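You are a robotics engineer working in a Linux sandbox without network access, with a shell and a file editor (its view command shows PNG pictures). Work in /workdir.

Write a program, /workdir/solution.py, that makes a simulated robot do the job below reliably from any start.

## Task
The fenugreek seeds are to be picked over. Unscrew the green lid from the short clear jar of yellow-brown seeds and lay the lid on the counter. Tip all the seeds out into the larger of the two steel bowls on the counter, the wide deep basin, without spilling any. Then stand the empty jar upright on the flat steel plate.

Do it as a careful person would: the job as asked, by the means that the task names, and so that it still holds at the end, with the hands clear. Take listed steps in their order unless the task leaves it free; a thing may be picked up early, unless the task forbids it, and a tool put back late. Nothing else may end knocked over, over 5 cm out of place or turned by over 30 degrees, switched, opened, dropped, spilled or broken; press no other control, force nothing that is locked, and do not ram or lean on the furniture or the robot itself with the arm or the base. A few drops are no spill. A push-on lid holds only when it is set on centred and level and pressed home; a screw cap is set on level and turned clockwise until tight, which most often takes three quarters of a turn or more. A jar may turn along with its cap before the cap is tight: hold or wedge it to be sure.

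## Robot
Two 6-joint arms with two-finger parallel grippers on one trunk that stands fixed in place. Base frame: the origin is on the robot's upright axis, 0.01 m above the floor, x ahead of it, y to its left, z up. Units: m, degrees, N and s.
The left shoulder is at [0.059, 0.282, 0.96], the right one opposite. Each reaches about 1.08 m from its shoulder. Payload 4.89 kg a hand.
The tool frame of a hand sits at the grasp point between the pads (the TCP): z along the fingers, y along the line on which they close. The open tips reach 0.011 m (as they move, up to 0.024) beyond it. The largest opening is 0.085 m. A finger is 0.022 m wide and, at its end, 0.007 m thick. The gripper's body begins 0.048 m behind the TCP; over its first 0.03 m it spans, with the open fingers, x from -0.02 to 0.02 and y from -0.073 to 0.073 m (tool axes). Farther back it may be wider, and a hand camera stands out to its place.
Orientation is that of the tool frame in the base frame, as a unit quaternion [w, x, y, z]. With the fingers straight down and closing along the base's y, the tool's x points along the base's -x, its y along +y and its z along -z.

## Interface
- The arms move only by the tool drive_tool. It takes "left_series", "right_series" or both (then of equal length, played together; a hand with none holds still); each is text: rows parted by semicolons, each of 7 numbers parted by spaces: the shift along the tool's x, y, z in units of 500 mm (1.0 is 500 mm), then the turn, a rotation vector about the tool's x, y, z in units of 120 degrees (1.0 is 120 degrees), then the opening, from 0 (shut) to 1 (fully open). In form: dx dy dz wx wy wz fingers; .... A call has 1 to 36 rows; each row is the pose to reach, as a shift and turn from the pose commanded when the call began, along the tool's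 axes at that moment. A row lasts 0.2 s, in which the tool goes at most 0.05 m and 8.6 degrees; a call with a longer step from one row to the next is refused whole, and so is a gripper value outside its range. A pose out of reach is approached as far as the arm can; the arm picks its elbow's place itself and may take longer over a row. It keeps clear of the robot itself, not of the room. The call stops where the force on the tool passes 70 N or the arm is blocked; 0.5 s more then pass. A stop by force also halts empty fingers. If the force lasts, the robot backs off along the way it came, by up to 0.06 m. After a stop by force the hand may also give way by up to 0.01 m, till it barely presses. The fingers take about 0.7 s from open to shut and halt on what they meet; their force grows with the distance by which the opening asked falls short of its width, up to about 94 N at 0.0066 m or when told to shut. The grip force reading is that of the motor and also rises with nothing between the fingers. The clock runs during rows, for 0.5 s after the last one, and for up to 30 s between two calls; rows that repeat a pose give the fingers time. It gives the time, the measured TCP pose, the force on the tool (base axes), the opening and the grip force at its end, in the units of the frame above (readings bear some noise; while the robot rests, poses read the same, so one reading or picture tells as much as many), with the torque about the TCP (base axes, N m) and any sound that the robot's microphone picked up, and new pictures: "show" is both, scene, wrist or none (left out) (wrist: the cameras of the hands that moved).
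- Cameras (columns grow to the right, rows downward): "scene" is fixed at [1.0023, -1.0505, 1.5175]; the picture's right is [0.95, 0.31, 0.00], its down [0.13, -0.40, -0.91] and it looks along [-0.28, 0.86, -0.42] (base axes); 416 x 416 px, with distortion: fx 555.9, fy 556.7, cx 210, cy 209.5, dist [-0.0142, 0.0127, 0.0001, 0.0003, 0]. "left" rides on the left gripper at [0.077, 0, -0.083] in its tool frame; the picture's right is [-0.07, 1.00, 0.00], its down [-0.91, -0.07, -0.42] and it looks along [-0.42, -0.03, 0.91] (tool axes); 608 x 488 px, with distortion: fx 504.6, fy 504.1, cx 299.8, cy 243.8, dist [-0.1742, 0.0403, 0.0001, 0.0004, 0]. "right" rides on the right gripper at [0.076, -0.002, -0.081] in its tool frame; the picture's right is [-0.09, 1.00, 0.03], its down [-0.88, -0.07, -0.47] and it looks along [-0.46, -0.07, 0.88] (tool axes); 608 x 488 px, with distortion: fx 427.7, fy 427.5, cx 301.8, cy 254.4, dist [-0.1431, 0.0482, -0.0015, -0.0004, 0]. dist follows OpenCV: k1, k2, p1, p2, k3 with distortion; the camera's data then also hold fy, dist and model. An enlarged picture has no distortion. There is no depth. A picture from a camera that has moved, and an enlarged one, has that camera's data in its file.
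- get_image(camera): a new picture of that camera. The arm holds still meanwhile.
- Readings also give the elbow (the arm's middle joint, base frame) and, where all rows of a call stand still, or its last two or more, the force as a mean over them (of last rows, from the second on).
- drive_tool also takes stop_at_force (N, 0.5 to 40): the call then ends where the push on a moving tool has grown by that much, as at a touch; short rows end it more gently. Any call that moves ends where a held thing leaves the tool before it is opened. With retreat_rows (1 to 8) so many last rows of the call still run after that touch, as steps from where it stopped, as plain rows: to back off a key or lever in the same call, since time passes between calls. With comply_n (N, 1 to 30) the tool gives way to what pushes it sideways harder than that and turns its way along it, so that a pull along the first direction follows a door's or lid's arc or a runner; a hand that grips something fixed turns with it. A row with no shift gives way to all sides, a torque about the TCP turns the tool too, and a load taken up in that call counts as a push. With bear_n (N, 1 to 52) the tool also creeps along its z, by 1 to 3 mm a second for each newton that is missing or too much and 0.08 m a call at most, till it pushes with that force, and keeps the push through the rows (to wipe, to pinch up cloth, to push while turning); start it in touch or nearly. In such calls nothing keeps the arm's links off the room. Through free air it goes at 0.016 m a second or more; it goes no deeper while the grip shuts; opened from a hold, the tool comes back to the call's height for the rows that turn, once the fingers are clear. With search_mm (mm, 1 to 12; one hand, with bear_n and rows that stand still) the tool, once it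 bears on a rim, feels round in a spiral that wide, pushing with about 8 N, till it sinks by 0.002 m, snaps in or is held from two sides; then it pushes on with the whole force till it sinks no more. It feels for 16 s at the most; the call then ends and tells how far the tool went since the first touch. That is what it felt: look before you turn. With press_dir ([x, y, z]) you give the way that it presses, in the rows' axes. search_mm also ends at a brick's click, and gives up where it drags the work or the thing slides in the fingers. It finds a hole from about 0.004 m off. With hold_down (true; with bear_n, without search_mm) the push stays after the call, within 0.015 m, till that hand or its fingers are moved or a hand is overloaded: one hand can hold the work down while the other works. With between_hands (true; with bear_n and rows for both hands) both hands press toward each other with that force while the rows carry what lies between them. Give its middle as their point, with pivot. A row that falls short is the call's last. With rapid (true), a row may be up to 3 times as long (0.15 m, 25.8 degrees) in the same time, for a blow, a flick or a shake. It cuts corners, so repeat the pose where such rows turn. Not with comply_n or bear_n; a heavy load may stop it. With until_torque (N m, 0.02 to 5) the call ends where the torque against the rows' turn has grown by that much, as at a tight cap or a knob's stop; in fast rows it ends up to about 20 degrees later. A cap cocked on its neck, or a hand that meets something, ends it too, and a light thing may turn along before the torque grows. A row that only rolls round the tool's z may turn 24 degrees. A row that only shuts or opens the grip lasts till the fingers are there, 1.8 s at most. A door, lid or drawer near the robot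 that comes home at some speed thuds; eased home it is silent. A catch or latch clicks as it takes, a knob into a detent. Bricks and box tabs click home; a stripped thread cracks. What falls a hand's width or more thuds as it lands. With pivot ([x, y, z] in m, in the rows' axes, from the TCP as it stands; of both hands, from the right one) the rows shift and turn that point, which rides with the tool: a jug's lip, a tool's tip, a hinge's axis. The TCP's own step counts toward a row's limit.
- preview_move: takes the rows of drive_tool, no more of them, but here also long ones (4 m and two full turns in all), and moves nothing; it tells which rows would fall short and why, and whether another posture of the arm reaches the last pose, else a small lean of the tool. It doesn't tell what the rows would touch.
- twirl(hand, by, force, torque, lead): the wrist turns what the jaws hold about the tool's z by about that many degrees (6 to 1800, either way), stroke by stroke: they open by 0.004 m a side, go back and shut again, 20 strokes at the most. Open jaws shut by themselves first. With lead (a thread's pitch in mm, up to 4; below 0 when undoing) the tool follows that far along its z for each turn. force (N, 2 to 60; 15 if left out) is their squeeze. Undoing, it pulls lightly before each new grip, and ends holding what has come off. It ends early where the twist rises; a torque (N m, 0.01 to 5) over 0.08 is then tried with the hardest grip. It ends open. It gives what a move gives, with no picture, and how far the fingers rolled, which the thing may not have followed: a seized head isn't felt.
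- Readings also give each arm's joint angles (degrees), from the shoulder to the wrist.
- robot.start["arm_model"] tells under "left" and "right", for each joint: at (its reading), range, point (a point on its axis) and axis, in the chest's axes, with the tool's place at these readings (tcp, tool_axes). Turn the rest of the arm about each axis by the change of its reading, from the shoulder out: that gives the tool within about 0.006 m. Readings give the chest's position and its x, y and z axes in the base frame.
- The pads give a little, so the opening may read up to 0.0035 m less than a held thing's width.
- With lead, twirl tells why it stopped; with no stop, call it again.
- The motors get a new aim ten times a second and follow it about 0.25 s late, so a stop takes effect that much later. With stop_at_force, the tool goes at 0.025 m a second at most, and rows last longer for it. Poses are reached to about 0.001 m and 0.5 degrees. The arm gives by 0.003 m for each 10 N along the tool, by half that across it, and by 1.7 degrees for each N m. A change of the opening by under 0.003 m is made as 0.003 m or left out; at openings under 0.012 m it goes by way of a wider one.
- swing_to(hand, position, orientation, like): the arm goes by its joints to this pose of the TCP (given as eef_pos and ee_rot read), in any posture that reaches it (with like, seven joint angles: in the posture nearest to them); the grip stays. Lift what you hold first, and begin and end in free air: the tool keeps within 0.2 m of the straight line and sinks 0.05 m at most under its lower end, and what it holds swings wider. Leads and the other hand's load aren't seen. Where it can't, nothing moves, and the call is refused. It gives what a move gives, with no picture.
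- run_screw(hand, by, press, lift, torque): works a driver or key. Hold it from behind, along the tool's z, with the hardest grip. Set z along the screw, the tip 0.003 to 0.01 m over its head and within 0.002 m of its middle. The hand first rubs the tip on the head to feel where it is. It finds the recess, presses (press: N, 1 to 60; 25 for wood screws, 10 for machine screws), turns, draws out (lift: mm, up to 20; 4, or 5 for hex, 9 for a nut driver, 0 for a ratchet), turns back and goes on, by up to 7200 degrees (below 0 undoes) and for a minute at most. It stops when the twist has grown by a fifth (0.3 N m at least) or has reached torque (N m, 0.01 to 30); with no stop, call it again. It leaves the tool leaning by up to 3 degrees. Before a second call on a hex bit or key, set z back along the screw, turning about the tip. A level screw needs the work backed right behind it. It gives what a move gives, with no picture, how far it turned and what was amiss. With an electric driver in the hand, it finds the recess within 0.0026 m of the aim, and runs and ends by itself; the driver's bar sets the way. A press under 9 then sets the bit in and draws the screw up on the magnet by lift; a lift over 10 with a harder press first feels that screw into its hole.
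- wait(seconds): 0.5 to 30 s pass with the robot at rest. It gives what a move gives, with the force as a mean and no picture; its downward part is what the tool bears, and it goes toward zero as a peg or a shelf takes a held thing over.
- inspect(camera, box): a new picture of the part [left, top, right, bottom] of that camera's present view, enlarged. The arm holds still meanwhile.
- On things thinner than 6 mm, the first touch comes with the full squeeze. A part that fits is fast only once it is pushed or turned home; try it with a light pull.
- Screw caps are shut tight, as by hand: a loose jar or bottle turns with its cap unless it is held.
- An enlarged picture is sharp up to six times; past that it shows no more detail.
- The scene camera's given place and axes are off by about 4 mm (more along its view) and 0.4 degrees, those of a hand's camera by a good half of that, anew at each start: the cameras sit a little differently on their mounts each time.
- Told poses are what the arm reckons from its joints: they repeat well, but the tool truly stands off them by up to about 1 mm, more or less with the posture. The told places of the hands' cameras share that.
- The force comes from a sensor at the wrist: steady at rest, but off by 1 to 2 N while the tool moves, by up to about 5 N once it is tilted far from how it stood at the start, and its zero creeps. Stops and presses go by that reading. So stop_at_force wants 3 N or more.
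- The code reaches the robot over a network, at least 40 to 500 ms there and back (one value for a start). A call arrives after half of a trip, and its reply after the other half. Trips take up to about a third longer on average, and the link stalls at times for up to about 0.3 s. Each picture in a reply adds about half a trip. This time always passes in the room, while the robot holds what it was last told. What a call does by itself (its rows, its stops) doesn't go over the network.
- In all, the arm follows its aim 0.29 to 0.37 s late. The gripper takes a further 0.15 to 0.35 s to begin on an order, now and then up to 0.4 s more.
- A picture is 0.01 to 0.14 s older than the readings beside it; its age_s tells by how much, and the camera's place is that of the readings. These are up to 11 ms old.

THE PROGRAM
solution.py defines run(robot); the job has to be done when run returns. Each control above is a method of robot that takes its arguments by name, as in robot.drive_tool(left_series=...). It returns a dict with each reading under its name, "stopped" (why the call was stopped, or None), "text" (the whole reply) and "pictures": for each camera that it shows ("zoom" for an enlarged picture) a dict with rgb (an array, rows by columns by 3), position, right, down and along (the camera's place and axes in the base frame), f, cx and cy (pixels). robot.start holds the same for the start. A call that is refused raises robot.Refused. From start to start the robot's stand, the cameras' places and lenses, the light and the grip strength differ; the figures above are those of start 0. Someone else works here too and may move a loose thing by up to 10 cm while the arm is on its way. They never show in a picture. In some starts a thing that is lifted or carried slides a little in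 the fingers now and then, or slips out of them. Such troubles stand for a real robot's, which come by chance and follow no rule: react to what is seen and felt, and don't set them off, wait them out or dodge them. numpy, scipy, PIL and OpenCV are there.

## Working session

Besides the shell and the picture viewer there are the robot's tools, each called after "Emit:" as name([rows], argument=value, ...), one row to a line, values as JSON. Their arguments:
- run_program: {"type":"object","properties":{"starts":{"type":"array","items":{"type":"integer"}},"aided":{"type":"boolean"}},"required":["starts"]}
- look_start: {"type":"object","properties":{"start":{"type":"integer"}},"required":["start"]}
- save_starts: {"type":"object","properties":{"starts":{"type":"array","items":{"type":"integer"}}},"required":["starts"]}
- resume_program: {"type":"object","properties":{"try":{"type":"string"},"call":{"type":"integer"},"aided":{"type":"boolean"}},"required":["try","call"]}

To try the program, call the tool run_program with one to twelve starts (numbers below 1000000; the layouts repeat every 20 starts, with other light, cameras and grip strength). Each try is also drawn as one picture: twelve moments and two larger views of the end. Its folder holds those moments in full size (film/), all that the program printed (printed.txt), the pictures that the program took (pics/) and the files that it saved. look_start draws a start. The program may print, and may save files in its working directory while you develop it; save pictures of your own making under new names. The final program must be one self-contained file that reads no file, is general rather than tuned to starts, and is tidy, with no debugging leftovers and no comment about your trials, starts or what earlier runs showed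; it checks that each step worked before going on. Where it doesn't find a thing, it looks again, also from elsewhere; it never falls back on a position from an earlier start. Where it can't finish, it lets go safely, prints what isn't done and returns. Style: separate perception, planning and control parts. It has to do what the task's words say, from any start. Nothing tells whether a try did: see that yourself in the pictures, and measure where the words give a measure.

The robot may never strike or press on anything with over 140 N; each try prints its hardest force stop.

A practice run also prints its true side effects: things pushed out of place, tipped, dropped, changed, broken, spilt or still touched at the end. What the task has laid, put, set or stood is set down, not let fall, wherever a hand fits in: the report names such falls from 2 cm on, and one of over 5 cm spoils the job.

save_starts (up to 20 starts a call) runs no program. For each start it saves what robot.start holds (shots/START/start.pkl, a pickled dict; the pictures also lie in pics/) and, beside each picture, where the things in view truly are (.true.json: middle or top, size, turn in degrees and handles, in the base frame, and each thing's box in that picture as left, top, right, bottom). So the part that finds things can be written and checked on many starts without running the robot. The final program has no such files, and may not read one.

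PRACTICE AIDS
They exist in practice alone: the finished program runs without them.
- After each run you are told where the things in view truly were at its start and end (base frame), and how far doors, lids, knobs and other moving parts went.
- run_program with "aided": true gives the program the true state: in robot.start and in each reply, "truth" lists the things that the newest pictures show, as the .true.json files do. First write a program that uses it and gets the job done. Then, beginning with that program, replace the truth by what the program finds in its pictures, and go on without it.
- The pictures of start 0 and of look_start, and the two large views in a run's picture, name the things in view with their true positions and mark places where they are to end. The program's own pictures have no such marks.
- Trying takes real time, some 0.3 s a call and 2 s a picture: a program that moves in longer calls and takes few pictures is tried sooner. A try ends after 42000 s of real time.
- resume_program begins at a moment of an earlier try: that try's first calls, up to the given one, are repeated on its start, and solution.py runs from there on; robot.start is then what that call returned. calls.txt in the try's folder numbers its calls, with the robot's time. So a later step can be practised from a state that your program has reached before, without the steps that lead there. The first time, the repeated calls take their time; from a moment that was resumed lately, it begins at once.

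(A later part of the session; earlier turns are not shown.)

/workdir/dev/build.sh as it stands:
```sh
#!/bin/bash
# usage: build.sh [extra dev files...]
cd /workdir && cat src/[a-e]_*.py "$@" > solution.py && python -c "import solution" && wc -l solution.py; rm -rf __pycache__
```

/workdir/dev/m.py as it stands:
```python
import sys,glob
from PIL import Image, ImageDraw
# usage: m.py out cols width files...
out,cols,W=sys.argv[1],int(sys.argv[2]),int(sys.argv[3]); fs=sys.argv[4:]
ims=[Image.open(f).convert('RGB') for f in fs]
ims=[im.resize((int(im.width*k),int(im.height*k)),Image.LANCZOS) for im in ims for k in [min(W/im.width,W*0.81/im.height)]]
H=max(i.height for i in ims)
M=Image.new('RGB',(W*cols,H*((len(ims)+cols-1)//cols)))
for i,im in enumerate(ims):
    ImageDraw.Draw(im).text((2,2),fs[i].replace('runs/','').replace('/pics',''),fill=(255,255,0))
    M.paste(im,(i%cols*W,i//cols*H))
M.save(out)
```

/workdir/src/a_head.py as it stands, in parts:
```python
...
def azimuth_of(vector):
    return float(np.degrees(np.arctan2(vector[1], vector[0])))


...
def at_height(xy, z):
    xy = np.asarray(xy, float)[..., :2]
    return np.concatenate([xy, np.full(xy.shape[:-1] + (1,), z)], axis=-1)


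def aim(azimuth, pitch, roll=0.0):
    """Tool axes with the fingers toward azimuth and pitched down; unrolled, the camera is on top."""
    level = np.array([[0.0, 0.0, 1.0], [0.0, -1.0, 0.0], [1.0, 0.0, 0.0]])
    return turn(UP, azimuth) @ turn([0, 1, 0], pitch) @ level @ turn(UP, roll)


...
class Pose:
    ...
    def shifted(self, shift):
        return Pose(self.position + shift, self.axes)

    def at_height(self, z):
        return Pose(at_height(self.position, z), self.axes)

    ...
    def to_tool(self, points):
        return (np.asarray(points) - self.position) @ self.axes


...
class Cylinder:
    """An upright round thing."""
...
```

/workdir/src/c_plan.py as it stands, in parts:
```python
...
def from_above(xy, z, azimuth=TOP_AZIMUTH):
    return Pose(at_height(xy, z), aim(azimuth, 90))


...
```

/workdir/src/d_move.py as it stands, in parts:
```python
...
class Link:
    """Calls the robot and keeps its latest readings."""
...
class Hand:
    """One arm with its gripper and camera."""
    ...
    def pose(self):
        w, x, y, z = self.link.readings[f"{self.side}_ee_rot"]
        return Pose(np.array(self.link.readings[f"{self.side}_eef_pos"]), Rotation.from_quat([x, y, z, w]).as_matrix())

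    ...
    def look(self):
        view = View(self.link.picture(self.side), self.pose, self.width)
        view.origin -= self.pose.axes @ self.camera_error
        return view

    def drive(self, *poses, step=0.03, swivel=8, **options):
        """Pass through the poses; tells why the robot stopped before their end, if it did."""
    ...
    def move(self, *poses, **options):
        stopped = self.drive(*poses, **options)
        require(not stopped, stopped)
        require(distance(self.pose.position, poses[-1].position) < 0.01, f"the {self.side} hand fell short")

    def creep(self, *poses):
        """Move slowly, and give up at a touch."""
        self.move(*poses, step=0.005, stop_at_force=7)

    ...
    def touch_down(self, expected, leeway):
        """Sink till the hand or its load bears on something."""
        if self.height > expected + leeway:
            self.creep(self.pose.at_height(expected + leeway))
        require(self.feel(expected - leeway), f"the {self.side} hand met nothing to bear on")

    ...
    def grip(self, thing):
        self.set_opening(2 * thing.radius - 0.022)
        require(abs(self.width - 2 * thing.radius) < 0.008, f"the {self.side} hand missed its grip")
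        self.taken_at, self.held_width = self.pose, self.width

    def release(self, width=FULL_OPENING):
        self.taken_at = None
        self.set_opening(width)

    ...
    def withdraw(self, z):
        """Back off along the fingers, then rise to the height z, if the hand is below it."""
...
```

View /workdir/dev/a.png

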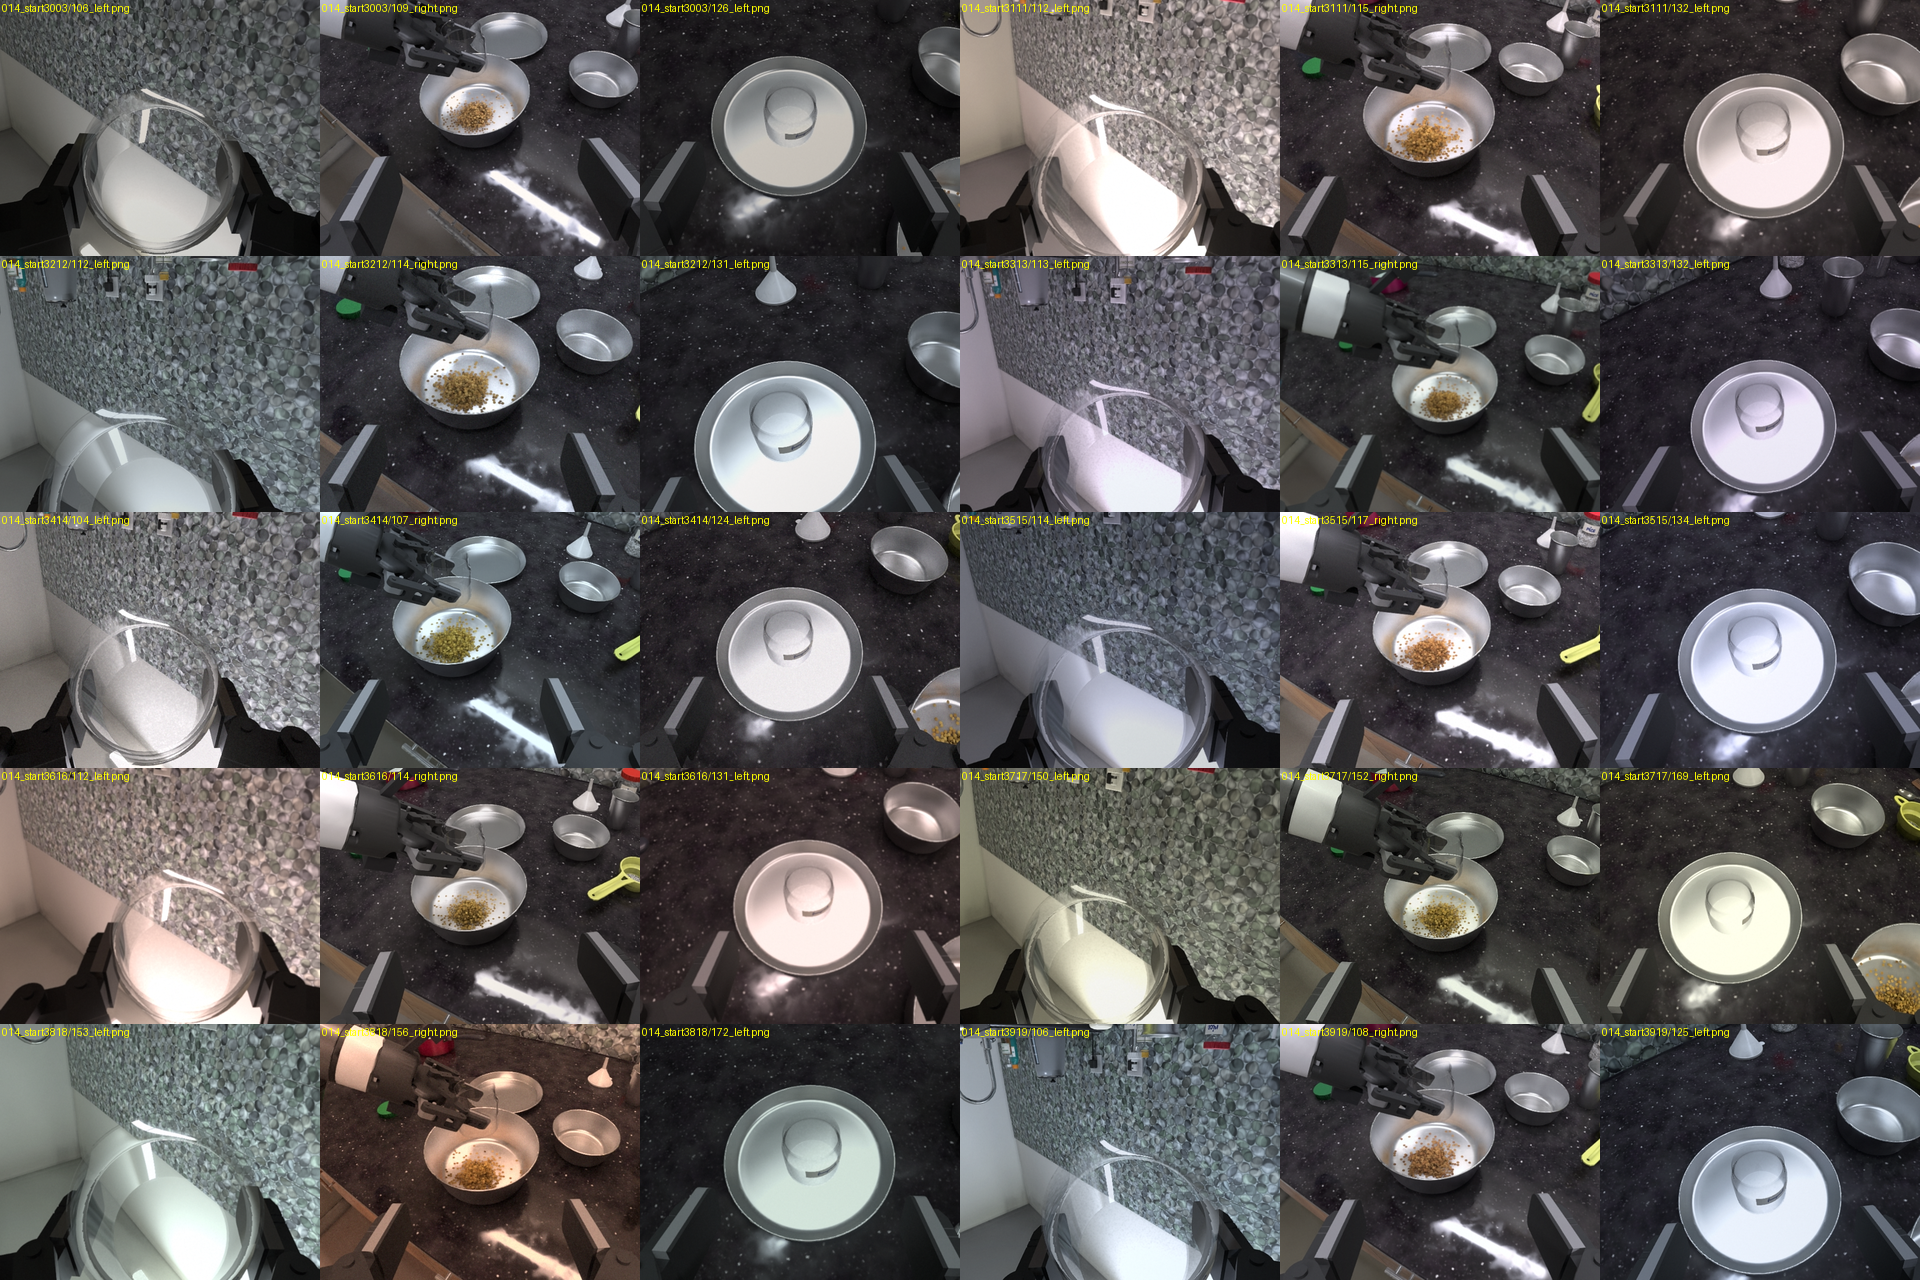

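Emit:
run_program(starts=[3717,3818,41000,52001,63002,74003,85004,96005,107006,118007,129008,130009])

```text
start 3717: the program ran to its end; ended at 205 s after 100 calls; force stops 0; side effects: none; picture: runs/015_start3717/film.png
truly, at the start (base frame, m): fenugreek jar middle [0.695, 0.11, 0.854], turned -86.0 degrees; steel basin middle [0.738, -0.094, 0.857], turned -86.0 degrees; steel plate middle [0.966, 0.007, 0.829], turned -86.0 degrees; jar lid middle [0.695, 0.11, 0.883], turned -86.0 degrees
truly, at the end (base frame, m): fenugreek jar middle [0.962, 0.006, 0.858], turned -87.0 degrees; steel basin middle [0.738, -0.094, 0.857], turned -86.0 degrees; steel plate middle [0.966, 0.007, 0.829], turned -86.0 degrees; jar lid middle [0.765, 0.238, 0.827], turned -166.0 degrees; steel bowl middle [1.01, -0.251, 0.845], turned -56.0 degrees; top drawer unit drawer middle [0.784, -0.199, 0.702], slid to 0.0 (shut 0.0, open 0.446); saucepan middle [1.103, 0.322, 0.86], turned -86.0 degrees
truly, parts that move: top drawer unit drawer slides from 0 (shut) to 446 (open) mm: 0 at the start, 0 to 0 on the way, 0 at the end; kitchen scale tare button slides from 0 (shut) to 2 (open) mm: -0 at the start, -0 to -0 on the way, -0 at the end; right pot cupboard door turns from 0 (shut) to 94 (open) degrees: 0 at the start, 0 to 0 on the way, 0 at the end; second drawer unit drawer slides from 0 (shut) to 446 (open) mm: 0 at the start, 0 to 0 on the way, 0 at the end
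Done: getting the lid off the jar and onto the counter.
Done: tipping the seeds into the basin.
Done: standing the jar on the plate.

start 3818: the program ran to its end; ended at 210 s after 100 calls; force stops 0; side effects: none; picture: runs/015_start3818/film.png
truly, at the start (base frame, m): fenugreek jar middle [0.632, 0.114, 0.967], turned -88.0 degrees; steel basin middle [0.673, -0.117, 0.97], turned -88.0 degrees; steel plate middle [0.933, -0.011, 0.939], turned -88.0 degrees; jar lid middle [0.632, 0.114, 0.999], turned -88.0 degrees
truly, at the end (base frame, m): fenugreek jar middle [0.925, -0.011, 0.971], turned -89.0 degrees; steel basin middle [0.673, -0.117, 0.97], turned -88.0 degrees; steel plate middle [0.933, -0.011, 0.939], turned -88.0 degrees; jar lid middle [0.702, 0.243, 0.937], turned -159.0 degrees; steel bowl middle [0.843, -0.27, 0.956], turned -92.0 degrees; top drawer unit drawer middle [0.721, -0.236, 0.796], slid to 0.0 (shut 0.0, open 0.502)
truly, parts that move: top drawer unit drawer slides from 0 (shut) to 502 (open) mm: 0 at the start, 0 to 0 on the way, 0 at the end; kitchen scale tare button slides from 0 (shut) to 2 (open) mm: -0 at the start, -0 to -0 on the way, -0 at the end
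Done: getting the lid off the jar and onto the counter.
Done: tipping the seeds into the basin.
Done: standing the jar on the plate.

start 41000: the program ran to its end; ended at 197 s after 100 calls; force stops 0; side effects: none; picture: runs/015_start41000/film.png
truly, at the start (base frame, m): fenugreek jar middle [0.65, 0.099, 0.862], turned -89.0 degrees; steel basin middle [0.68, -0.11, 0.865], turned -89.0 degrees; steel plate middle [0.917, -0.023, 0.837], turned -89.0 degrees; jar lid middle [0.65, 0.099, 0.891], turned -89.0 degrees
truly, at the end (base frame, m): fenugreek jar middle [0.909, -0.016, 0.866], turned -89.0 degrees; steel basin middle [0.68, -0.11, 0.865], turned -89.0 degrees; steel plate middle [0.917, -0.023, 0.837], turned -89.0 degrees; jar lid middle [0.717, 0.227, 0.835], turned -164.0 degrees; steel bowl middle [0.92, -0.263, 0.853], turned -59.0 degrees; saucepan middle [1.076, 0.287, 0.868], turned -89.0 degrees; top drawer unit drawer middle [0.721, -0.219, 0.708], slid to 0.0 (shut 0.0, open 0.452)
truly, parts that move: top drawer unit drawer slides from 0 (shut) to 452 (open) mm: 0 at the start, 0 to 0 on the way, 0 at the end; kitchen scale tare button slides from 0 (shut) to 2 (open) mm: -0 at the start, -0 to -0 on the way, -0 at the end; second drawer unit drawer slides from 0 (shut) to 452 (open) mm: 0 at the start, 0 to 0 on the way, 0 at the end; right pot cupboard door turns from 0 (shut) to 94 (open) degrees: 0 at the start, 0 to 0 on the way, 0 at the end
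Done: getting the lid off the jar and onto the counter.
Done: tipping the seeds into the basin.
Done: standing the jar on the plate.

start 52001: the program ran to its end; ended at 200 s after 101 calls; force stops 0; side effects: none; picture: runs/015_start52001/film.png
truly, at the start (base frame, m): fenugreek jar middle [0.683, 0.078, 0.885], turned -93.0 degrees; steel basin middle [0.701, -0.136, 0.888], turned -93.0 degrees; steel plate middle [0.948, -0.061, 0.86], turned -93.0 degrees; jar lid middle [0.683, 0.078, 0.915], turned -93.0 degrees
truly, at the end (base frame, m): fenugreek jar middle [0.95, -0.067, 0.889], turned -96.0 degrees; steel basin middle [0.701, -0.136, 0.888], turned -93.0 degrees; steel plate middle [0.948, -0.061, 0.86], turned -93.0 degrees; jar lid middle [0.74, 0.208, 0.858], turned -165.0 degrees; steel bowl middle [0.934, -0.254, 0.876], turned -101.0 degrees; top drawer unit drawer middle [0.736, -0.25, 0.729], slid to 0.0 (shut 0.0, open 0.46); saucepan middle [1.128, 0.244, 0.891], turned -93.0 degrees; strainer middle [0.864, -0.42, 0.87], turned -143.0 degrees
truly, parts that move: top drawer unit drawer slides from 0 (shut) to 460 (open) mm: 0 at the start, 0 to 0 on the way, 0 at the end; second drawer unit drawer slides from 0 (shut) to 460 (open) mm: 0 at the start, 0 to 0 on the way, 0 at the end
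Done: getting the lid off the jar and onto the counter.
Done: tipping the seeds into the basin.
Done: standing the jar on the plate.

start 63002: the program ran to its end; ended at 190 s after 100 calls; force stops 0; side effects: none; picture: runs/015_start63002/film.png
truly, at the start (base frame, m): fenugreek jar middle [0.623, 0.147, 0.949], turned -85.0 degrees; steel basin middle [0.672, -0.076, 0.953], turned -85.0 degrees; steel plate middle [0.921, 0.037, 0.922], turned -85.0 degrees; jar lid middle [0.623, 0.147, 0.981], turned -85.0 degrees
truly, at the end (base frame, m): fenugreek jar middle [0.921, 0.036, 0.954], turned -87.0 degrees; steel basin middle [0.672, -0.076, 0.953], turned -85.0 degrees; steel plate middle [0.921, 0.037, 0.922], turned -85.0 degrees; jar lid middle [0.692, 0.277, 0.921], turned -174.0 degrees; steel bowl middle [0.878, -0.194, 0.939], turned -35.0 degrees; top drawer unit drawer middle [0.724, -0.19, 0.783], slid to 0.0 (shut 0.0, open 0.489); steel tumbler middle [1.088, -0.226, 0.961], turned -101.0 degrees; saucepan middle [1.069, 0.383, 0.956], turned -85.0 degrees
truly, parts that move: top drawer unit drawer slides from 0 (shut) to 489 (open) mm: 0 at the start, 0 to 0 on the way, 0 at the end; second drawer unit drawer slides from 0 (shut) to 489 (open) mm: 0 at the start, 0 to 0 on the way, 0 at the end
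Done: getting the lid off the jar and onto the counter.
Done: tipping the seeds into the basin.
Done: standing the jar on the plate.

start 74003: the program ran to its end; ended at 205 s after 100 calls; force stops 0; side effects: none; picture: runs/015_start74003/film.png
truly, at the start (base frame, m): fenugreek jar middle [0.729, 0.035, 0.842], turned -96.0 degrees; steel basin middle [0.736, -0.17, 0.845], turned -96.0 degrees; steel plate middle [0.975, -0.111, 0.818], turned -96.0 degrees; jar lid middle [0.729, 0.035, 0.871], turned -96.0 degrees
truly, at the end (base frame, m): fenugreek jar middle [0.972, -0.111, 0.846], turned -91.0 degrees; steel basin middle [0.736, -0.17, 0.845], turned -96.0 degrees; steel plate middle [0.975, -0.111, 0.818], turned -96.0 degrees; jar lid middle [0.798, 0.165, 0.816], turned -161.0 degrees; steel bowl middle [0.905, -0.35, 0.833], turned -59.0 degrees; steel tumbler middle [1.055, -0.376, 0.853], turned -141.0 degrees; top drawer unit drawer middle [0.764, -0.28, 0.693], slid to 0.0 (shut 0.0, open 0.44); saucepan middle [1.162, 0.172, 0.848], turned -96.0 degrees
truly, parts that move: top drawer unit drawer slides from 0 (shut) to 440 (open) mm: 0 at the start, 0 to 0 on the way, 0 at the end; kitchen scale tare button slides from 0 (shut) to 2 (open) mm: -0 at the start, -0 to -0 on the way, -0 at the end; right pot cupboard door turns from 0 (shut) to 94 (open) degrees: 0 at the start, 0 to 0 on the way, 0 at the end; second drawer unit drawer slides from 0 (shut) to 440 (open) mm: 0 at the start, 0 to 0 on the way, 0 at the end
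Done: getting the lid off the jar and onto the counter.
Done: tipping the seeds into the basin.
Done: standing the jar on the plate.

start 85004: the program ran to its end; ended at 188 s after 100 calls; force stops 0; side effects: none; picture: runs/015_start85004/film.png
truly, at the start (base frame, m): fenugreek jar middle [0.676, 0.099, 0.881], turned -91.0 degrees; steel basin middle [0.7, -0.113, 0.884], turned -91.0 degrees; steel plate middle [0.942, -0.032, 0.856], turned -91.0 degrees; jar lid middle [0.676, 0.099, 0.911], turned -91.0 degrees
truly, at the end (base frame, m): fenugreek jar middle [0.944, -0.031, 0.885], turned -94.0 degrees; steel basin middle [0.7, -0.113, 0.884], turned -91.0 degrees; steel plate middle [0.942, -0.032, 0.856], turned -91.0 degrees; jar lid middle [0.745, 0.225, 0.854], turned -165.0 degrees; steel bowl middle [0.873, -0.271, 0.872], turned -56.0 degrees; top drawer unit drawer middle [0.738, -0.224, 0.727], slid to 0.0 (shut 0.0, open 0.455); saucepan middle [1.112, 0.275, 0.887], turned -91.0 degrees; steel tumbler middle [1.066, -0.303, 0.892], turned -84.0 degrees
truly, parts that move: top drawer unit drawer slides from 0 (shut) to 455 (open) mm: 0 at the start, 0 to 0 on the way, 0 at the end; kitchen scale tare button slides from 0 (shut) to 2 (open) mm: -0 at the start, -0 to -0 on the way, -0 at the end; second drawer unit drawer slides from 0 (shut) to 455 (open) mm: 0 at the start, 0 to 0 on the way, 0 at the end; right pot cupboard door turns from 0 (shut) to 94 (open) degrees: 0 at the start, 0 to 0 on the way, 0 at the end
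Done: getting the lid off the jar and onto the counter.
Done: tipping the seeds into the basin.
Done: standing the jar on the plate.

start 96005: the program ran to its end; ended at 221 s after 106 calls; force stops 0; side effects: none; picture: runs/015_start96005/film.png
truly, at the start (base frame, m): fenugreek jar middle [0.696, 0.164, 0.99], turned -85.0 degrees; steel basin middle [0.748, -0.07, 0.993], turned -85.0 degrees; steel plate middle [1.009, 0.049, 0.961], turned -85.0 degrees
truly, at the end (base frame, m): fenugreek jar middle [1.005, 0.05, 0.994], turned -84.0 degrees; steel basin middle [0.748, -0.07, 0.993], turned -85.0 degrees; steel plate middle [1.009, 0.049, 0.961], turned -85.0 degrees; jar lid middle [0.758, 0.295, 0.959], turned -114.0 degrees; steel bowl middle [0.971, -0.193, 0.979], turned -74.0 degrees; steel tumbler middle [1.134, -0.236, 1.002], turned -46.0 degrees
truly, parts that move: top drawer unit drawer slides from 0 (shut) to 513 (open) mm: 0 at the start, 0 to 0 on the way, 0 at the end; kitchen scale tare button slides from 0 (shut) to 2 (open) mm: -0 at the start, -0 to -0 on the way, -0 at the end
Done: getting the lid off the jar and onto the counter.
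Done: tipping the seeds into the basin.
Done: standing the jar on the plate.

start 107006: the program ran to its end; ended at 328 s after 159 calls; force stops 0; side effects: none; picture: runs/015_start107006/film.png
truly, at the start (base frame, m): fenugreek jar middle [0.703, 0.03, 0.989], turned -95.0 degrees; steel basin middle [0.714, -0.21, 0.993], turned -95.0 degrees; steel plate middle [0.991, -0.137, 0.961], turned -95.0 degrees
truly, at the end (base frame, m): fenugreek jar middle [0.983, -0.131, 0.994], turned -95.0 degrees; steel basin middle [0.714, -0.21, 0.993], turned -95.0 degrees; steel plate middle [0.991, -0.137, 0.961], turned -95.0 degrees; jar lid middle [0.769, 0.157, 0.959], turned -153.0 degrees; steel bowl middle [0.884, -0.358, 0.979], turned -112.0 degrees
truly, parts that move: top drawer unit drawer slides from 0 (shut) to 512 (open) mm: 0 at the start, 0 to 0 on the way, 0 at the end; kitchen scale tare button slides from 0 (shut) to 2 (open) mm: -0 at the start, -0 to -0 on the way, -0 at the end
Done: getting the lid off the jar and onto the counter.
Trouble: the basin cannot be reached.
Trouble: the basin cannot be reached.
Trouble: the jar is not where it was.
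Done: tipping the seeds into the basin.
Done: standing the jar on the plate.

start 118007: the program ran to its end; ended at 206 s after 107 calls; force stops 0; side effects: none; picture: runs/015_start118007/film.png
truly, at the start (base frame, m): fenugreek jar middle [0.648, 0.169, 0.898], turned -86.0 degrees; steel basin middle [0.693, -0.043, 0.902], turned -86.0 degrees; steel plate middle [0.93, 0.062, 0.873], turned -86.0 degrees; jar lid middle [0.648, 0.169, 0.929], turned -86.0 degrees
truly, at the end (base frame, m): fenugreek jar middle [0.925, 0.063, 0.902], turned -88.0 degrees; steel basin middle [0.693, -0.043, 0.902], turned -86.0 degrees; steel plate middle [0.93, 0.062, 0.873], turned -86.0 degrees; jar lid middle [0.717, 0.296, 0.871], turned -114.0 degrees; steel bowl middle [0.944, -0.184, 0.889], turned -67.0 degrees; top drawer unit drawer middle [0.742, -0.152, 0.741], slid to 0.0 (shut 0.0, open 0.463); saucepan middle [1.073, 0.389, 0.904], turned -86.0 degrees; funnel middle [1.18, -0.091, 0.907], turned -33.0 degrees
truly, parts that move: top drawer unit drawer slides from 0 (shut) to 463 (open) mm: 0 at the start, 0 to 0 on the way, 0 at the end; second drawer unit drawer slides from 0 (shut) to 463 (open) mm: 0 at the start, 0 to 0 on the way, 0 at the end
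Done: getting the lid off the jar and onto the counter.
Done: tipping the seeds into the basin.
Done: standing the jar on the plate.

start 129008: the program ran to its end; ended at 214 s after 128 calls; force stops 0; side effects: fenugreek jar tipped; fenugreek jar was dropped, not set down; picture: runs/015_start129008/film.png
truly, at the start (base frame, m): fenugreek jar middle [0.703, 0.117, 0.848], turned -88.0 degrees; steel basin middle [0.74, -0.087, 0.851], turned -88.0 degrees; steel plate middle [0.97, 0.007, 0.823], turned -88.0 degrees; jar lid middle [0.703, 0.117, 0.877], turned -88.0 degrees
truly, at the end (base frame, m): fenugreek jar middle [0.732, -0.051, 0.849], turned -179.0 degrees; steel basin middle [0.74, -0.086, 0.851], turned -88.0 degrees; steel plate middle [0.97, 0.007, 0.823], turned -88.0 degrees; jar lid middle [0.774, 0.248, 0.822], turned -166.0 degrees
truly, parts that move: top drawer unit drawer slides from 0 (shut) to 444 (open) mm: 0 at the start, 0 to 0 on the way, 0 at the end; kitchen scale tare button slides from 0 (shut) to 2 (open) mm: -0 at the start, -0 to -0 on the way, -0 at the end; right pot cupboard door turns from 0 (shut) to 94 (open) degrees: 0 at the start, 0 to 0 on the way, 0 at the end; second drawer unit drawer slides from 0 (shut) to 444 (open) mm: 0 at the start, 0 to 0 on the way, 0 at the end
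Done: getting the lid off the jar and onto the counter.
Trouble: the left hand has lost what it held.
Trouble: the jar cannot be reached.
Trouble: the jar cannot be reached.
Trouble: the jar cannot be reached.
Trouble: the jar cannot be reached.
Trouble: the jar cannot be reached.
Trouble: the jar cannot be reached.
Not done: tipping the seeds into the basin.
Not done: standing the jar on the plate.

start 130009: the program ran to its end; ended at 213 s after 99 calls; force stops 0; side effects: none; picture: runs/015_start130009/film.png
truly, at the start (base frame, m): fenugreek jar middle [0.646, 0.086, 0.954], turned -88.0 degrees; steel basin middle [0.685, -0.14, 0.958], turned -88.0 degrees; steel plate middle [0.941, -0.038, 0.927], turned -88.0 degrees; jar lid middle [0.646, 0.086, 0.986], turned -88.0 degrees
truly, at the end (base frame, m): fenugreek jar middle [0.942, -0.04, 0.958], turned -88.0 degrees; steel basin middle [0.685, -0.14, 0.958], turned -88.0 degrees; steel plate middle [0.941, -0.038, 0.927], turned -88.0 degrees; jar lid middle [0.717, 0.213, 0.925], turned -161.0 degrees; steel bowl middle [0.955, -0.263, 0.944], turned -50.0 degrees; top drawer unit drawer middle [0.733, -0.258, 0.787], slid to 0.0 (shut 0.0, open 0.492); saucepan middle [1.105, 0.303, 0.961], turned -88.0 degrees; steel tumbler middle [1.097, -0.312, 0.966], turned -107.0 degrees
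truly, parts that move: top drawer unit drawer slides from 0 (shut) to 492 (open) mm: 0 at the start, 0 to 0 on the way, 0 at the end; second drawer unit drawer slides from 0 (shut) to 492 (open) mm: 0 at the start, 0 to 0 on the way, 0 at the end
Done: getting the lid off the jar and onto the counter.
Done: tipping the seeds into the basin.
Done: standing the jar on the plate.
```

```bash
cd /workdir && awk '/grip<take_jar/{f=1} f' runs/015_start129008/log.txt | head -20 | cut -c1-200; python - <<'E'
import pickle
L=pickle.load(open('runs/015_start129008/log.pkl','rb'))
for n,name,kw,r in L:
    if 68<n<84 and 'left_force' in r: print(n,r['left_gripper_force'],r['left_ft_torque'],r['stopped'],[l for l in r['text'].split('\n') if 'sound' in l or 'heard' in l])
E
awk '/grip<take_jar/{f=1} f' runs/015_start107006/log.txt | head -10 | cut -c1-170
```

```text
73 set_opening<grip<take_jar 150.3 l [0.6993, 0.1188, 0.8488] F [-3.0, -0.1, -0.8] w 0.0612 [  9  43 116 212  74 168] 
74 look<take_jar<pour_seeds left 
75 move<take_jar<pour_seeds 153.5 l [0.6999, 0.1186, 0.9673] F [-2.7, -0.1, -2.1] w 0.0612 [  9  27 116 196  74 168] 
76 move<carry_to<pour_seeds 156.1 l [0.7277, -0.0574, 0.9669] F [-2.4, 0.1, -1.7] w 0.0412 [ 22  38  95 186  76 169] stopped in row 10 (left hand): the held thing left the tool; the commanded pose is 
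77 set_opening<release<let_go 158.3 l [0.7276, -0.0572, 0.9672] F [-2.0, 0.0, -2.1] w 0.0851 [ 22  38  95 186  76 169] 
78 withdraw<let_go 160.3 l [0.6776, -0.0157, 1.0132] F [-1.9, 0.0, -1.9] w 0.0851 [ 20  27 105 185  74 168] 
79 withdraw<let_go 161.6 l [0.6369, 0.0135, 1.015] F [-2.2, 0.1, -2.0] w 0.0851 [ 18  22 114 188  73 167] 
80 set_opening<release<let_go 162.6 r [0.5449, -0.2357, 1.0845] F [-2.6, 1.6, -1.6] w 0.0851 [-14  -5 112 -20 -47 -27] 
81 swing<survey 167.2 l [0.5601, 0.2402, 1.1958] F [-0.1, 0.0, -0.6] w 0.0851 [  4  -1  86  92  87 -21] 
82 swing<survey 168.6 r [0.47, -0.2003, 1.1656] F [-2.2, 1.7, -1.8] w 0.0851 [ -2 -15 104 -37 -65 -17] 
83 look<survey left 
84 look<survey right 
85 survey scene 
86 move<take_jar<pour_seeds 172.0 r [0.5452, -0.234, 1.0848] F [-3.0, 2.1, -2.4] w 0.0851 [-14  -4 111 -20 -47 -27] 
87 set_opening<release<let_go 173.2 l [0.5603, 0.2401, 1.1957] F [-0.4, -0.1, -0.2] w 0.0851 [  4  -1  86  92  87 -21] 
88 set_opening<release<let_go 174.2 r [0.5457, -0.2343, 1.0845] F [-2.6, 1.5, -2.0] w 0.0851 [-14  -4 111 -20 -47 -27] 
89 swing<survey 175.2 l [0.5603, 0.2401, 1.1957] F [-0.5, -0.3, -0.2] w 0.0851 [  4  -1  86  92  87 -21] 
90 swing<survey 176.5 r [0.4702, -0.1996, 1.1657] F [-1.6, 1.2, -1.6] w 0.0851 [ -2 -15 104 -37 -65 -17] 
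91 look<survey left 
92 look<survey right 
70 0.0 [-0.06, -0.41, 0.12] None []
72 0.1 [-0.05, -0.43, 0.18] None []
73 45.8 [-0.05, -0.41, 0.14] None []
75 45.4 [-0.08, -0.43, 0.13] None []
76 0.0 [-0.13, -0.39, 0.13] stopped in row 10 (left hand): the held thing left the tool; the commanded pose is now the measured one []
77 0.1 [-0.13, -0.39, 0.14] None []
78 0.1 [-0.14, -0.38, 0.12] None []
79 0.0 [-0.14, -0.42, 0.14] None []
80 0.1 [-0.12, -0.42, 0.14] None []
81 0.1 [0.0, -0.04, 0.0] None []
82 0.0 [0.03, -0.05, 0.0] None []
71 set_opening<grip<take_jar 145.7 l [0.6989, 0.0317, 0.9903] F [-2.0, -1.3, 4.4] w 0.0668 [ 16  29 108 190  75 168] 
72 look<take_jar<pour_seeds left 
73 move<take_jar<pour_seeds 149.2 l [0.7005, 0.0314, 1.1155] F [-2.0, -2.1, 0.9] w 0.0668 [ 16  18 101 172  74 169] 
74 feel<put_back<let_go 157.2 l [0.7005, 0.0313, 1.0443] F [-2.1, -1.9, 1.3] w 0.0668 [ 16  24 105 182  74 169] 
75 feel<put_back<let_go 163.8 l [0.7003, 0.0318, 0.9903] F [-1.3, -2.2, 3.0] w 0.0668 [ 16  29 108 190  74 169] stopped in row 29
76 feel<put_back<let_go 165.1 l [0.7002, 0.0318, 0.9903] F [-1.1, -2.3, 3.2] w 0.0668 [ 16  29 108 190  74 169] stopped in row 3 
77 set_opening<release<let_go 166.4 l [0.7002, 0.0318, 0.9903] F [-1.0, -2.0, 2.5] w 0.0852 [ 16  29 108 190  74 169] 
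78 withdraw<let_go 168.3 l [0.6468, 0.0693, 1.0363] F [-1.0, -2.6, 0.9] w 0.0852 [ 13  17 117 186  72 167] 
79 withdraw<let_go 170.5 l [0.6031, 0.0947, 1.1496] F [-1.9, -1.5, 1.1] w 0.0852 [ 11   0 116 170  70 166] 
80 set_opening<release<let_go 171.4 r [0.5264, -0.3614, 1.2199] F [-0.1, -1.3, 3.7] w 0.0852 [-40  -6  97 -60 -30 -58] 
```

View /workdir/runs/015_start129008/film.png

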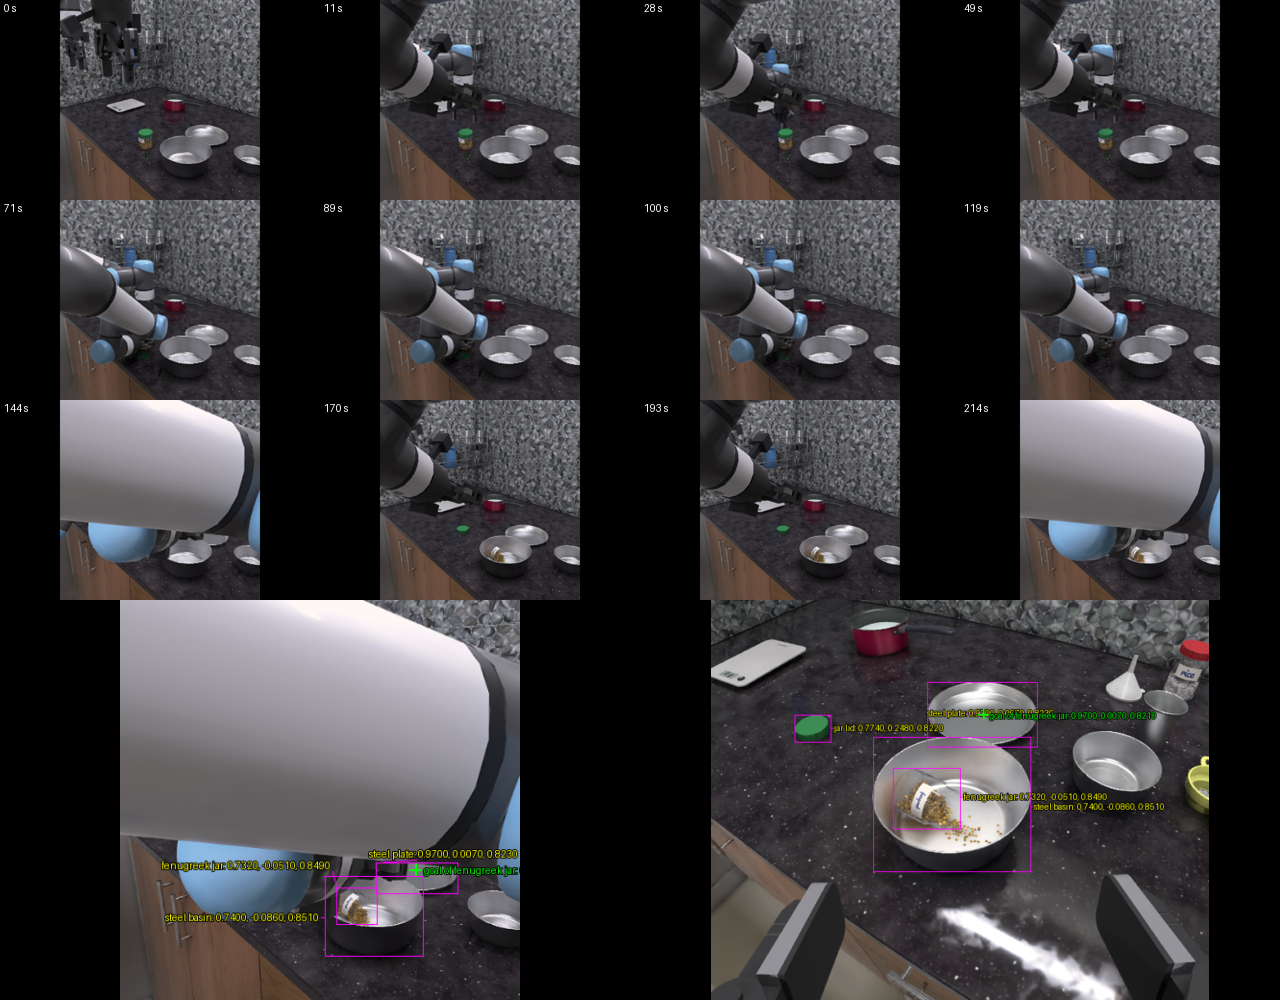

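```bash
cd /workdir && sed -n 72,78p runs/015_start129008/calls.txt && cat > dev/x1.py <<'E'

def run(robot):
    np.set_printoptions(suppress=True,precision=1)
    link=Link(robot); link.readings['arm_model']=ARM; h=Hand(link,'left'); h.asked_opening=0.0408
    def show():
        t=link.readings['truth']; t={x['name']:x for x in (t['things'] if isinstance(t,dict) else t)}
        j=t.get('fenugreek jar'); print(link.readings['time_s'],1000*h.pose.position,h.width,link.readings['left_gripper_force'],j and 1000*h.pose.to_tool(j['centre']),j and j['size'])
        return j
    for k in range(10):
        s=h.drive(h.pose.shifted([0.003,-0.0195,0]),step=0.02,show='wrist'); j=show()
        if s: print(s); break
    print(j)
E
python - <<'E'
import pickle
m=pickle.load(open('/workdir/shots/8/start.pkl','rb'))['arm_model']
open('/workdir/dev/arm.py','w').write('\nARM=%r\n'%m)
E
dev/build.sh dev/arm.py dev/x1.py
```

```text
72 148.7 s drive_tool
73 150.3 s drive_tool
74 150.5 s get_image
75 153.5 s drive_tool
76 156.1 s drive_tool
77 158.3 s drive_tool
78 160.3 s drive_tool
1229 solution.py
```

Emit:
resume_program(try="015_start129008", call=75, aided=true)

```text
start 129008: the program ran to its end; ended at 161 s after 7 calls; force stops 0; side effects: fenugreek jar tipped; spilled 36 ml or g; spilled 36 ml, and the words allow no drop; something was spilt; picture: runs/016_start129008/film.png
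truly, at the start (base frame, m): fenugreek jar middle [0.703, 0.117, 0.848], turned -88.0 degrees; steel basin middle [0.74, -0.087, 0.851], turned -88.0 degrees; steel plate middle [0.97, 0.007, 0.823], turned -88.0 degrees; jar lid middle [0.703, 0.117, 0.877], turned -88.0 degrees
truly, at the end (base frame, m): fenugreek jar middle [0.655, 0.104, 0.876], turned -153.0 degrees; steel basin middle [0.739, -0.088, 0.851], turned -87.0 degrees; steel plate middle [0.97, 0.007, 0.823], turned -88.0 degrees; jar lid middle [0.774, 0.248, 0.822], turned -166.0 degrees; top drawer unit drawer middle [0.783, -0.193, 0.697], slid to 0.0 (shut 0.0, open 0.444); steel bowl middle [0.931, -0.241, 0.839], turned -115.0 degrees; steel tumbler middle [1.057, -0.273, 0.859], turned -31.0 degrees
truly, parts that move: top drawer unit drawer slides from 0 (shut) to 444 (open) mm: 0 at the start, 0 to 0 on the way, 0 at the end; kitchen scale tare button slides from 0 (shut) to 2 (open) mm: -0 at the start, -0 to -0 on the way, -0 at the end; right pot cupboard door turns from 0 (shut) to 94 (open) degrees: 0 at the start, 0 to 0 on the way, 0 at the end; second drawer unit drawer slides from 0 (shut) to 444 (open) mm: 0 at the start, 0 to 0 on the way, 0 at the end
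154.5 [702.5  98.9 967.8] 0.0612 45.8 [0.3 0.1 1.9] [0.062, 0.062, 0.067]
155.6 [705.3  79.3 967. ] 0.0612 46.1 [0.4 0.3 2.3] [0.062, 0.062, 0.067]
156.8 [708.8  59.8 967.3] 0.0612 46.1 [ 0.3 -0.3  2.6] [0.062, 0.062, 0.067]
157.9 [712.3  40.3 967.9] 0.0605 46.0 [-1.6  0.  -0.7] [0.062, 0.062, 0.067]
159.0 [715.1  20.6 967.5] 0.0605 46.0 [-1.8 -0.2 -1.8] [0.062, 0.062, 0.067]
160.1 [718.    1.8 967.1] 0.0605 0.9 [-29.3   0.5  14.1] [0.062, 0.062, 0.067]
161.0 [719.5  -3.  967.8] 0.0392 0.1 [-145.7  -51.5   -8.6] [0.062, 0.062, 0.067]
stopped in row 1 (left hand): the held thing left the tool; the commanded pose is now the measured one
{'name': 'fenugreek jar', 'centre': [0.664, 0.086, 0.854], 'size': [0.062, 0.062, 0.067], 'yaw': -133.0, 'tilt': 80, 'foot_top_z': [0.808, 0.9]}
```

```bash
cd /workdir && cat > dev/x1.py <<'E'

def run(robot):
    np.set_printoptions(suppress=True,precision=1)
    link=Link(robot); link.readings['arm_model']=ARM; h=Hand(link,'left'); r=Hand(link,'right')
    def show():
        t=link.readings['truth']; t={x['name']:x for x in (t['things'] if isinstance(t,dict) else t)}
        print(t.get('fenugreek jar'), t.get('steel basin'))
    r.move(Pose(np.array([0.47,-0.3,1.12]),aim(30,30)))
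    r.look()
    for az in (30,110,195):
        h.move(from_above([0.735,-0.06],0.99,az)); h.look(); 
    show()
E
dev/build.sh dev/arm.py dev/x1.py
```

```text
1229 solution.py
```

Emit:
resume_program(try="015_start129008", call=82, aided=true)

```text
start 129008: the program ran to its end; ended at 181 s after 8 calls; force stops 0; side effects: fenugreek jar was dropped, not set down; picture: runs/017_start129008/film.png
truly, at the start (base frame, m): fenugreek jar middle [0.703, 0.117, 0.848], turned -88.0 degrees; steel basin middle [0.74, -0.087, 0.851], turned -88.0 degrees; steel plate middle [0.97, 0.007, 0.823], turned -88.0 degrees; jar lid middle [0.703, 0.117, 0.877], turned -88.0 degrees
truly, at the end (base frame, m): fenugreek jar middle [0.722, -0.101, 0.852], turned -100.0 degrees; steel basin middle [0.74, -0.087, 0.851], turned -88.0 degrees; steel plate middle [0.97, 0.007, 0.823], turned -88.0 degrees; steel bowl middle [0.931, -0.241, 0.839], turned -115.0 degrees; top drawer unit drawer middle [0.783, -0.193, 0.697], slid to 0.0 (shut 0.0, open 0.444); jar lid middle [0.774, 0.248, 0.822], turned -166.0 degrees; steel tumbler middle [1.057, -0.273, 0.859], turned -31.0 degrees; strainer middle [0.937, -0.393, 0.833], turned -162.0 degrees
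truly, parts that move: top drawer unit drawer slides from 0 (shut) to 444 (open) mm: 0 at the start, 0 to 0 on the way, 0 at the end; second drawer unit drawer slides from 0 (shut) to 444 (open) mm: 0 at the start, 0 to 0 on the way, 0 at the end
{'name': 'fenugreek jar', 'centre': [0.722, -0.101, 0.852], 'size': [0.062, 0.062, 0.067], 'yaw': -100.0, 'tilt': 0, 'foot_top_z': [0.818, 0.885]} {'name': 'steel basin', 'centre': [0.74, -0.087, 0.851], 'size': [0.186, 0.186, 0.073], 'yaw': -88.0, 'tilt': 0, 'foot_top_z': [0.814, 0.888]}
```

```bash
cd /workdir && ls runs/017_start129008/pics | tail -12; python dev/m.py dev/a.png 2 608 $(ls runs/017_start129008/pics/*.png | tail -4)
```

```text
111_right.json
111_right.png
113_left.json
113_left.png
115_left.json
115_left.png
118_left.json
118_left.png
```

View /workdir/dev/a.png

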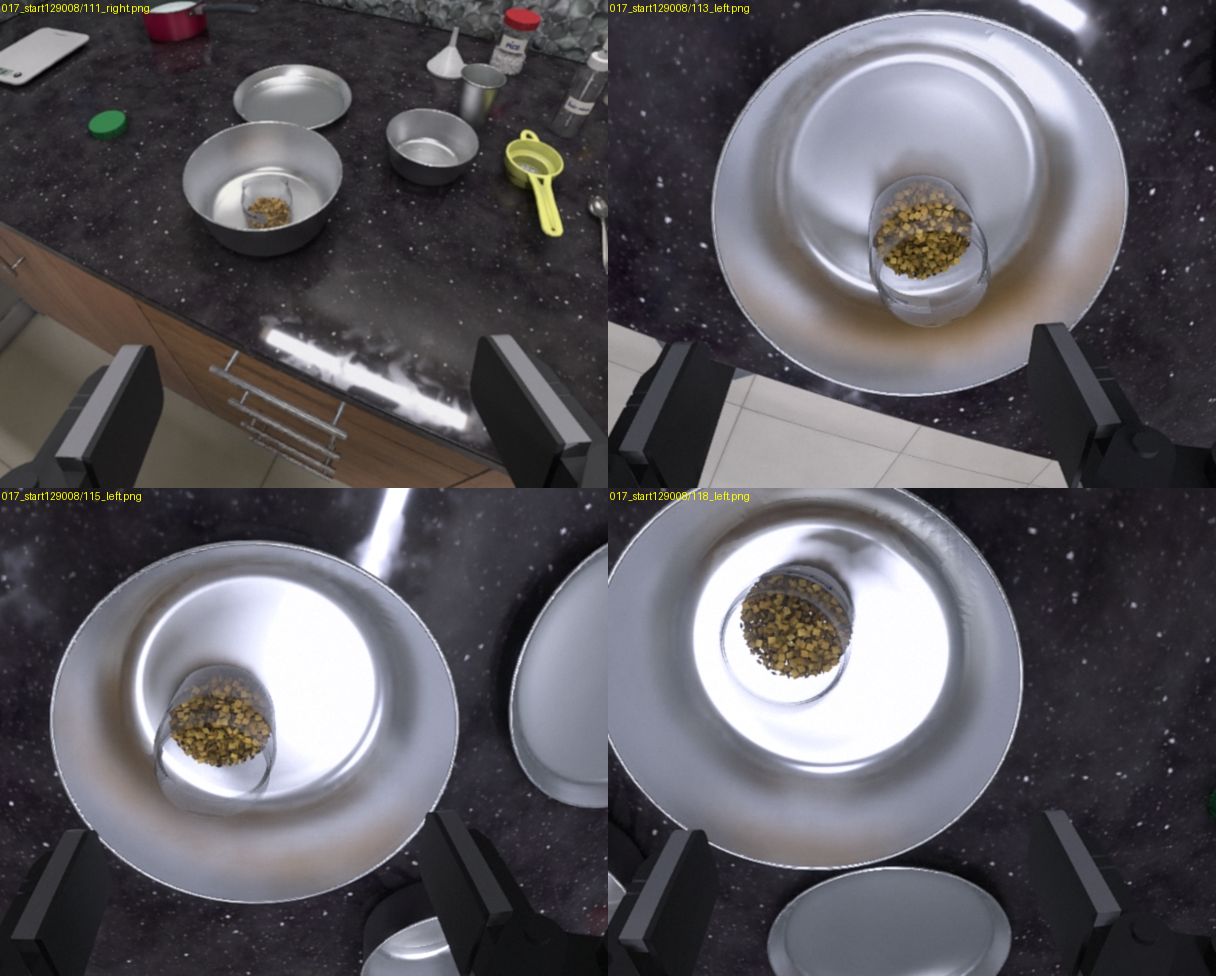

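```bash
cd /workdir && cat > dev/x1.py <<'E'

def run(robot):
    np.set_printoptions(suppress=True,precision=1)
    link=Link(robot); link.readings['arm_model']=ARM; h=Hand(link,'left'); r=Hand(link,'right')
    def show():
        h.look(); t=link.readings['truth']; t={x['name']:x for x in (t['things'] if isinstance(t,dict) else t)}
        print(t.get('fenugreek jar')); return t.get('fenugreek jar')
    h.move(from_above([0.735,-0.08],0.99,30)); j=show()
    if j['tilt']>3: return
    jar=Cylinder(np.array(j['centre'][:2]),0.031,*j['foot_top_z']); az=azimuth_of(jar.xy-[0.74,-0.087])%180
    h.move(from_above(jar.xy,0.95,az)); h.creep(from_above(jar.xy,jar.top-0.015,az)); h.grip(jar); z=h.height
    h.move(h.pose.at_height(z+0.09),step=0.012); h.move(from_above([0.70,0.12],z+0.09,az),step=0.02); h.touch_down(z-0.003,0.015); h.release(); h.withdraw(1.0); show()
E
dev/build.sh dev/arm.py dev/x1.py
```

```text
1229 solution.py
```

Emit:
resume_program(try="015_start129008", call=82, aided=true)

```text
start 129008: the program ran to its end; ended at 200 s after 14 calls; force stops 0; side effects: none; picture: runs/018_start129008/film.png
truly, at the start (base frame, m): fenugreek jar middle [0.703, 0.117, 0.848], turned -88.0 degrees; steel basin middle [0.74, -0.087, 0.851], turned -88.0 degrees; steel plate middle [0.97, 0.007, 0.823], turned -88.0 degrees; jar lid middle [0.703, 0.117, 0.877], turned -88.0 degrees
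truly, at the end (base frame, m): fenugreek jar middle [0.7, 0.119, 0.848], turned -105.0 degrees; steel basin middle [0.74, -0.087, 0.851], turned -88.0 degrees; steel plate middle [0.97, 0.007, 0.823], turned -88.0 degrees; jar lid middle [0.774, 0.248, 0.822], turned -166.0 degrees
truly, parts that move: top drawer unit drawer slides from 0 (shut) to 444 (open) mm: 0 at the start, 0 to 0 on the way, 0 at the end; second drawer unit drawer slides from 0 (shut) to 444 (open) mm: 0 at the start, 0 to 0 on the way, 0 at the end; kitchen scale tare button slides from 0 (shut) to 2 (open) mm: -0 at the start, -0 to -0 on the way, -0 at the end
{'name': 'fenugreek jar', 'centre': [0.722, -0.101, 0.852], 'size': [0.062, 0.062, 0.067], 'yaw': -100.0, 'tilt': 0, 'foot_top_z': [0.818, 0.885]}
{'name': 'fenugreek jar', 'centre': [0.7, 0.119, 0.848], 'size': [0.062, 0.062, 0.067], 'yaw': -105.0, 'tilt': 0, 'foot_top_z': [0.814, 0.882]}
```

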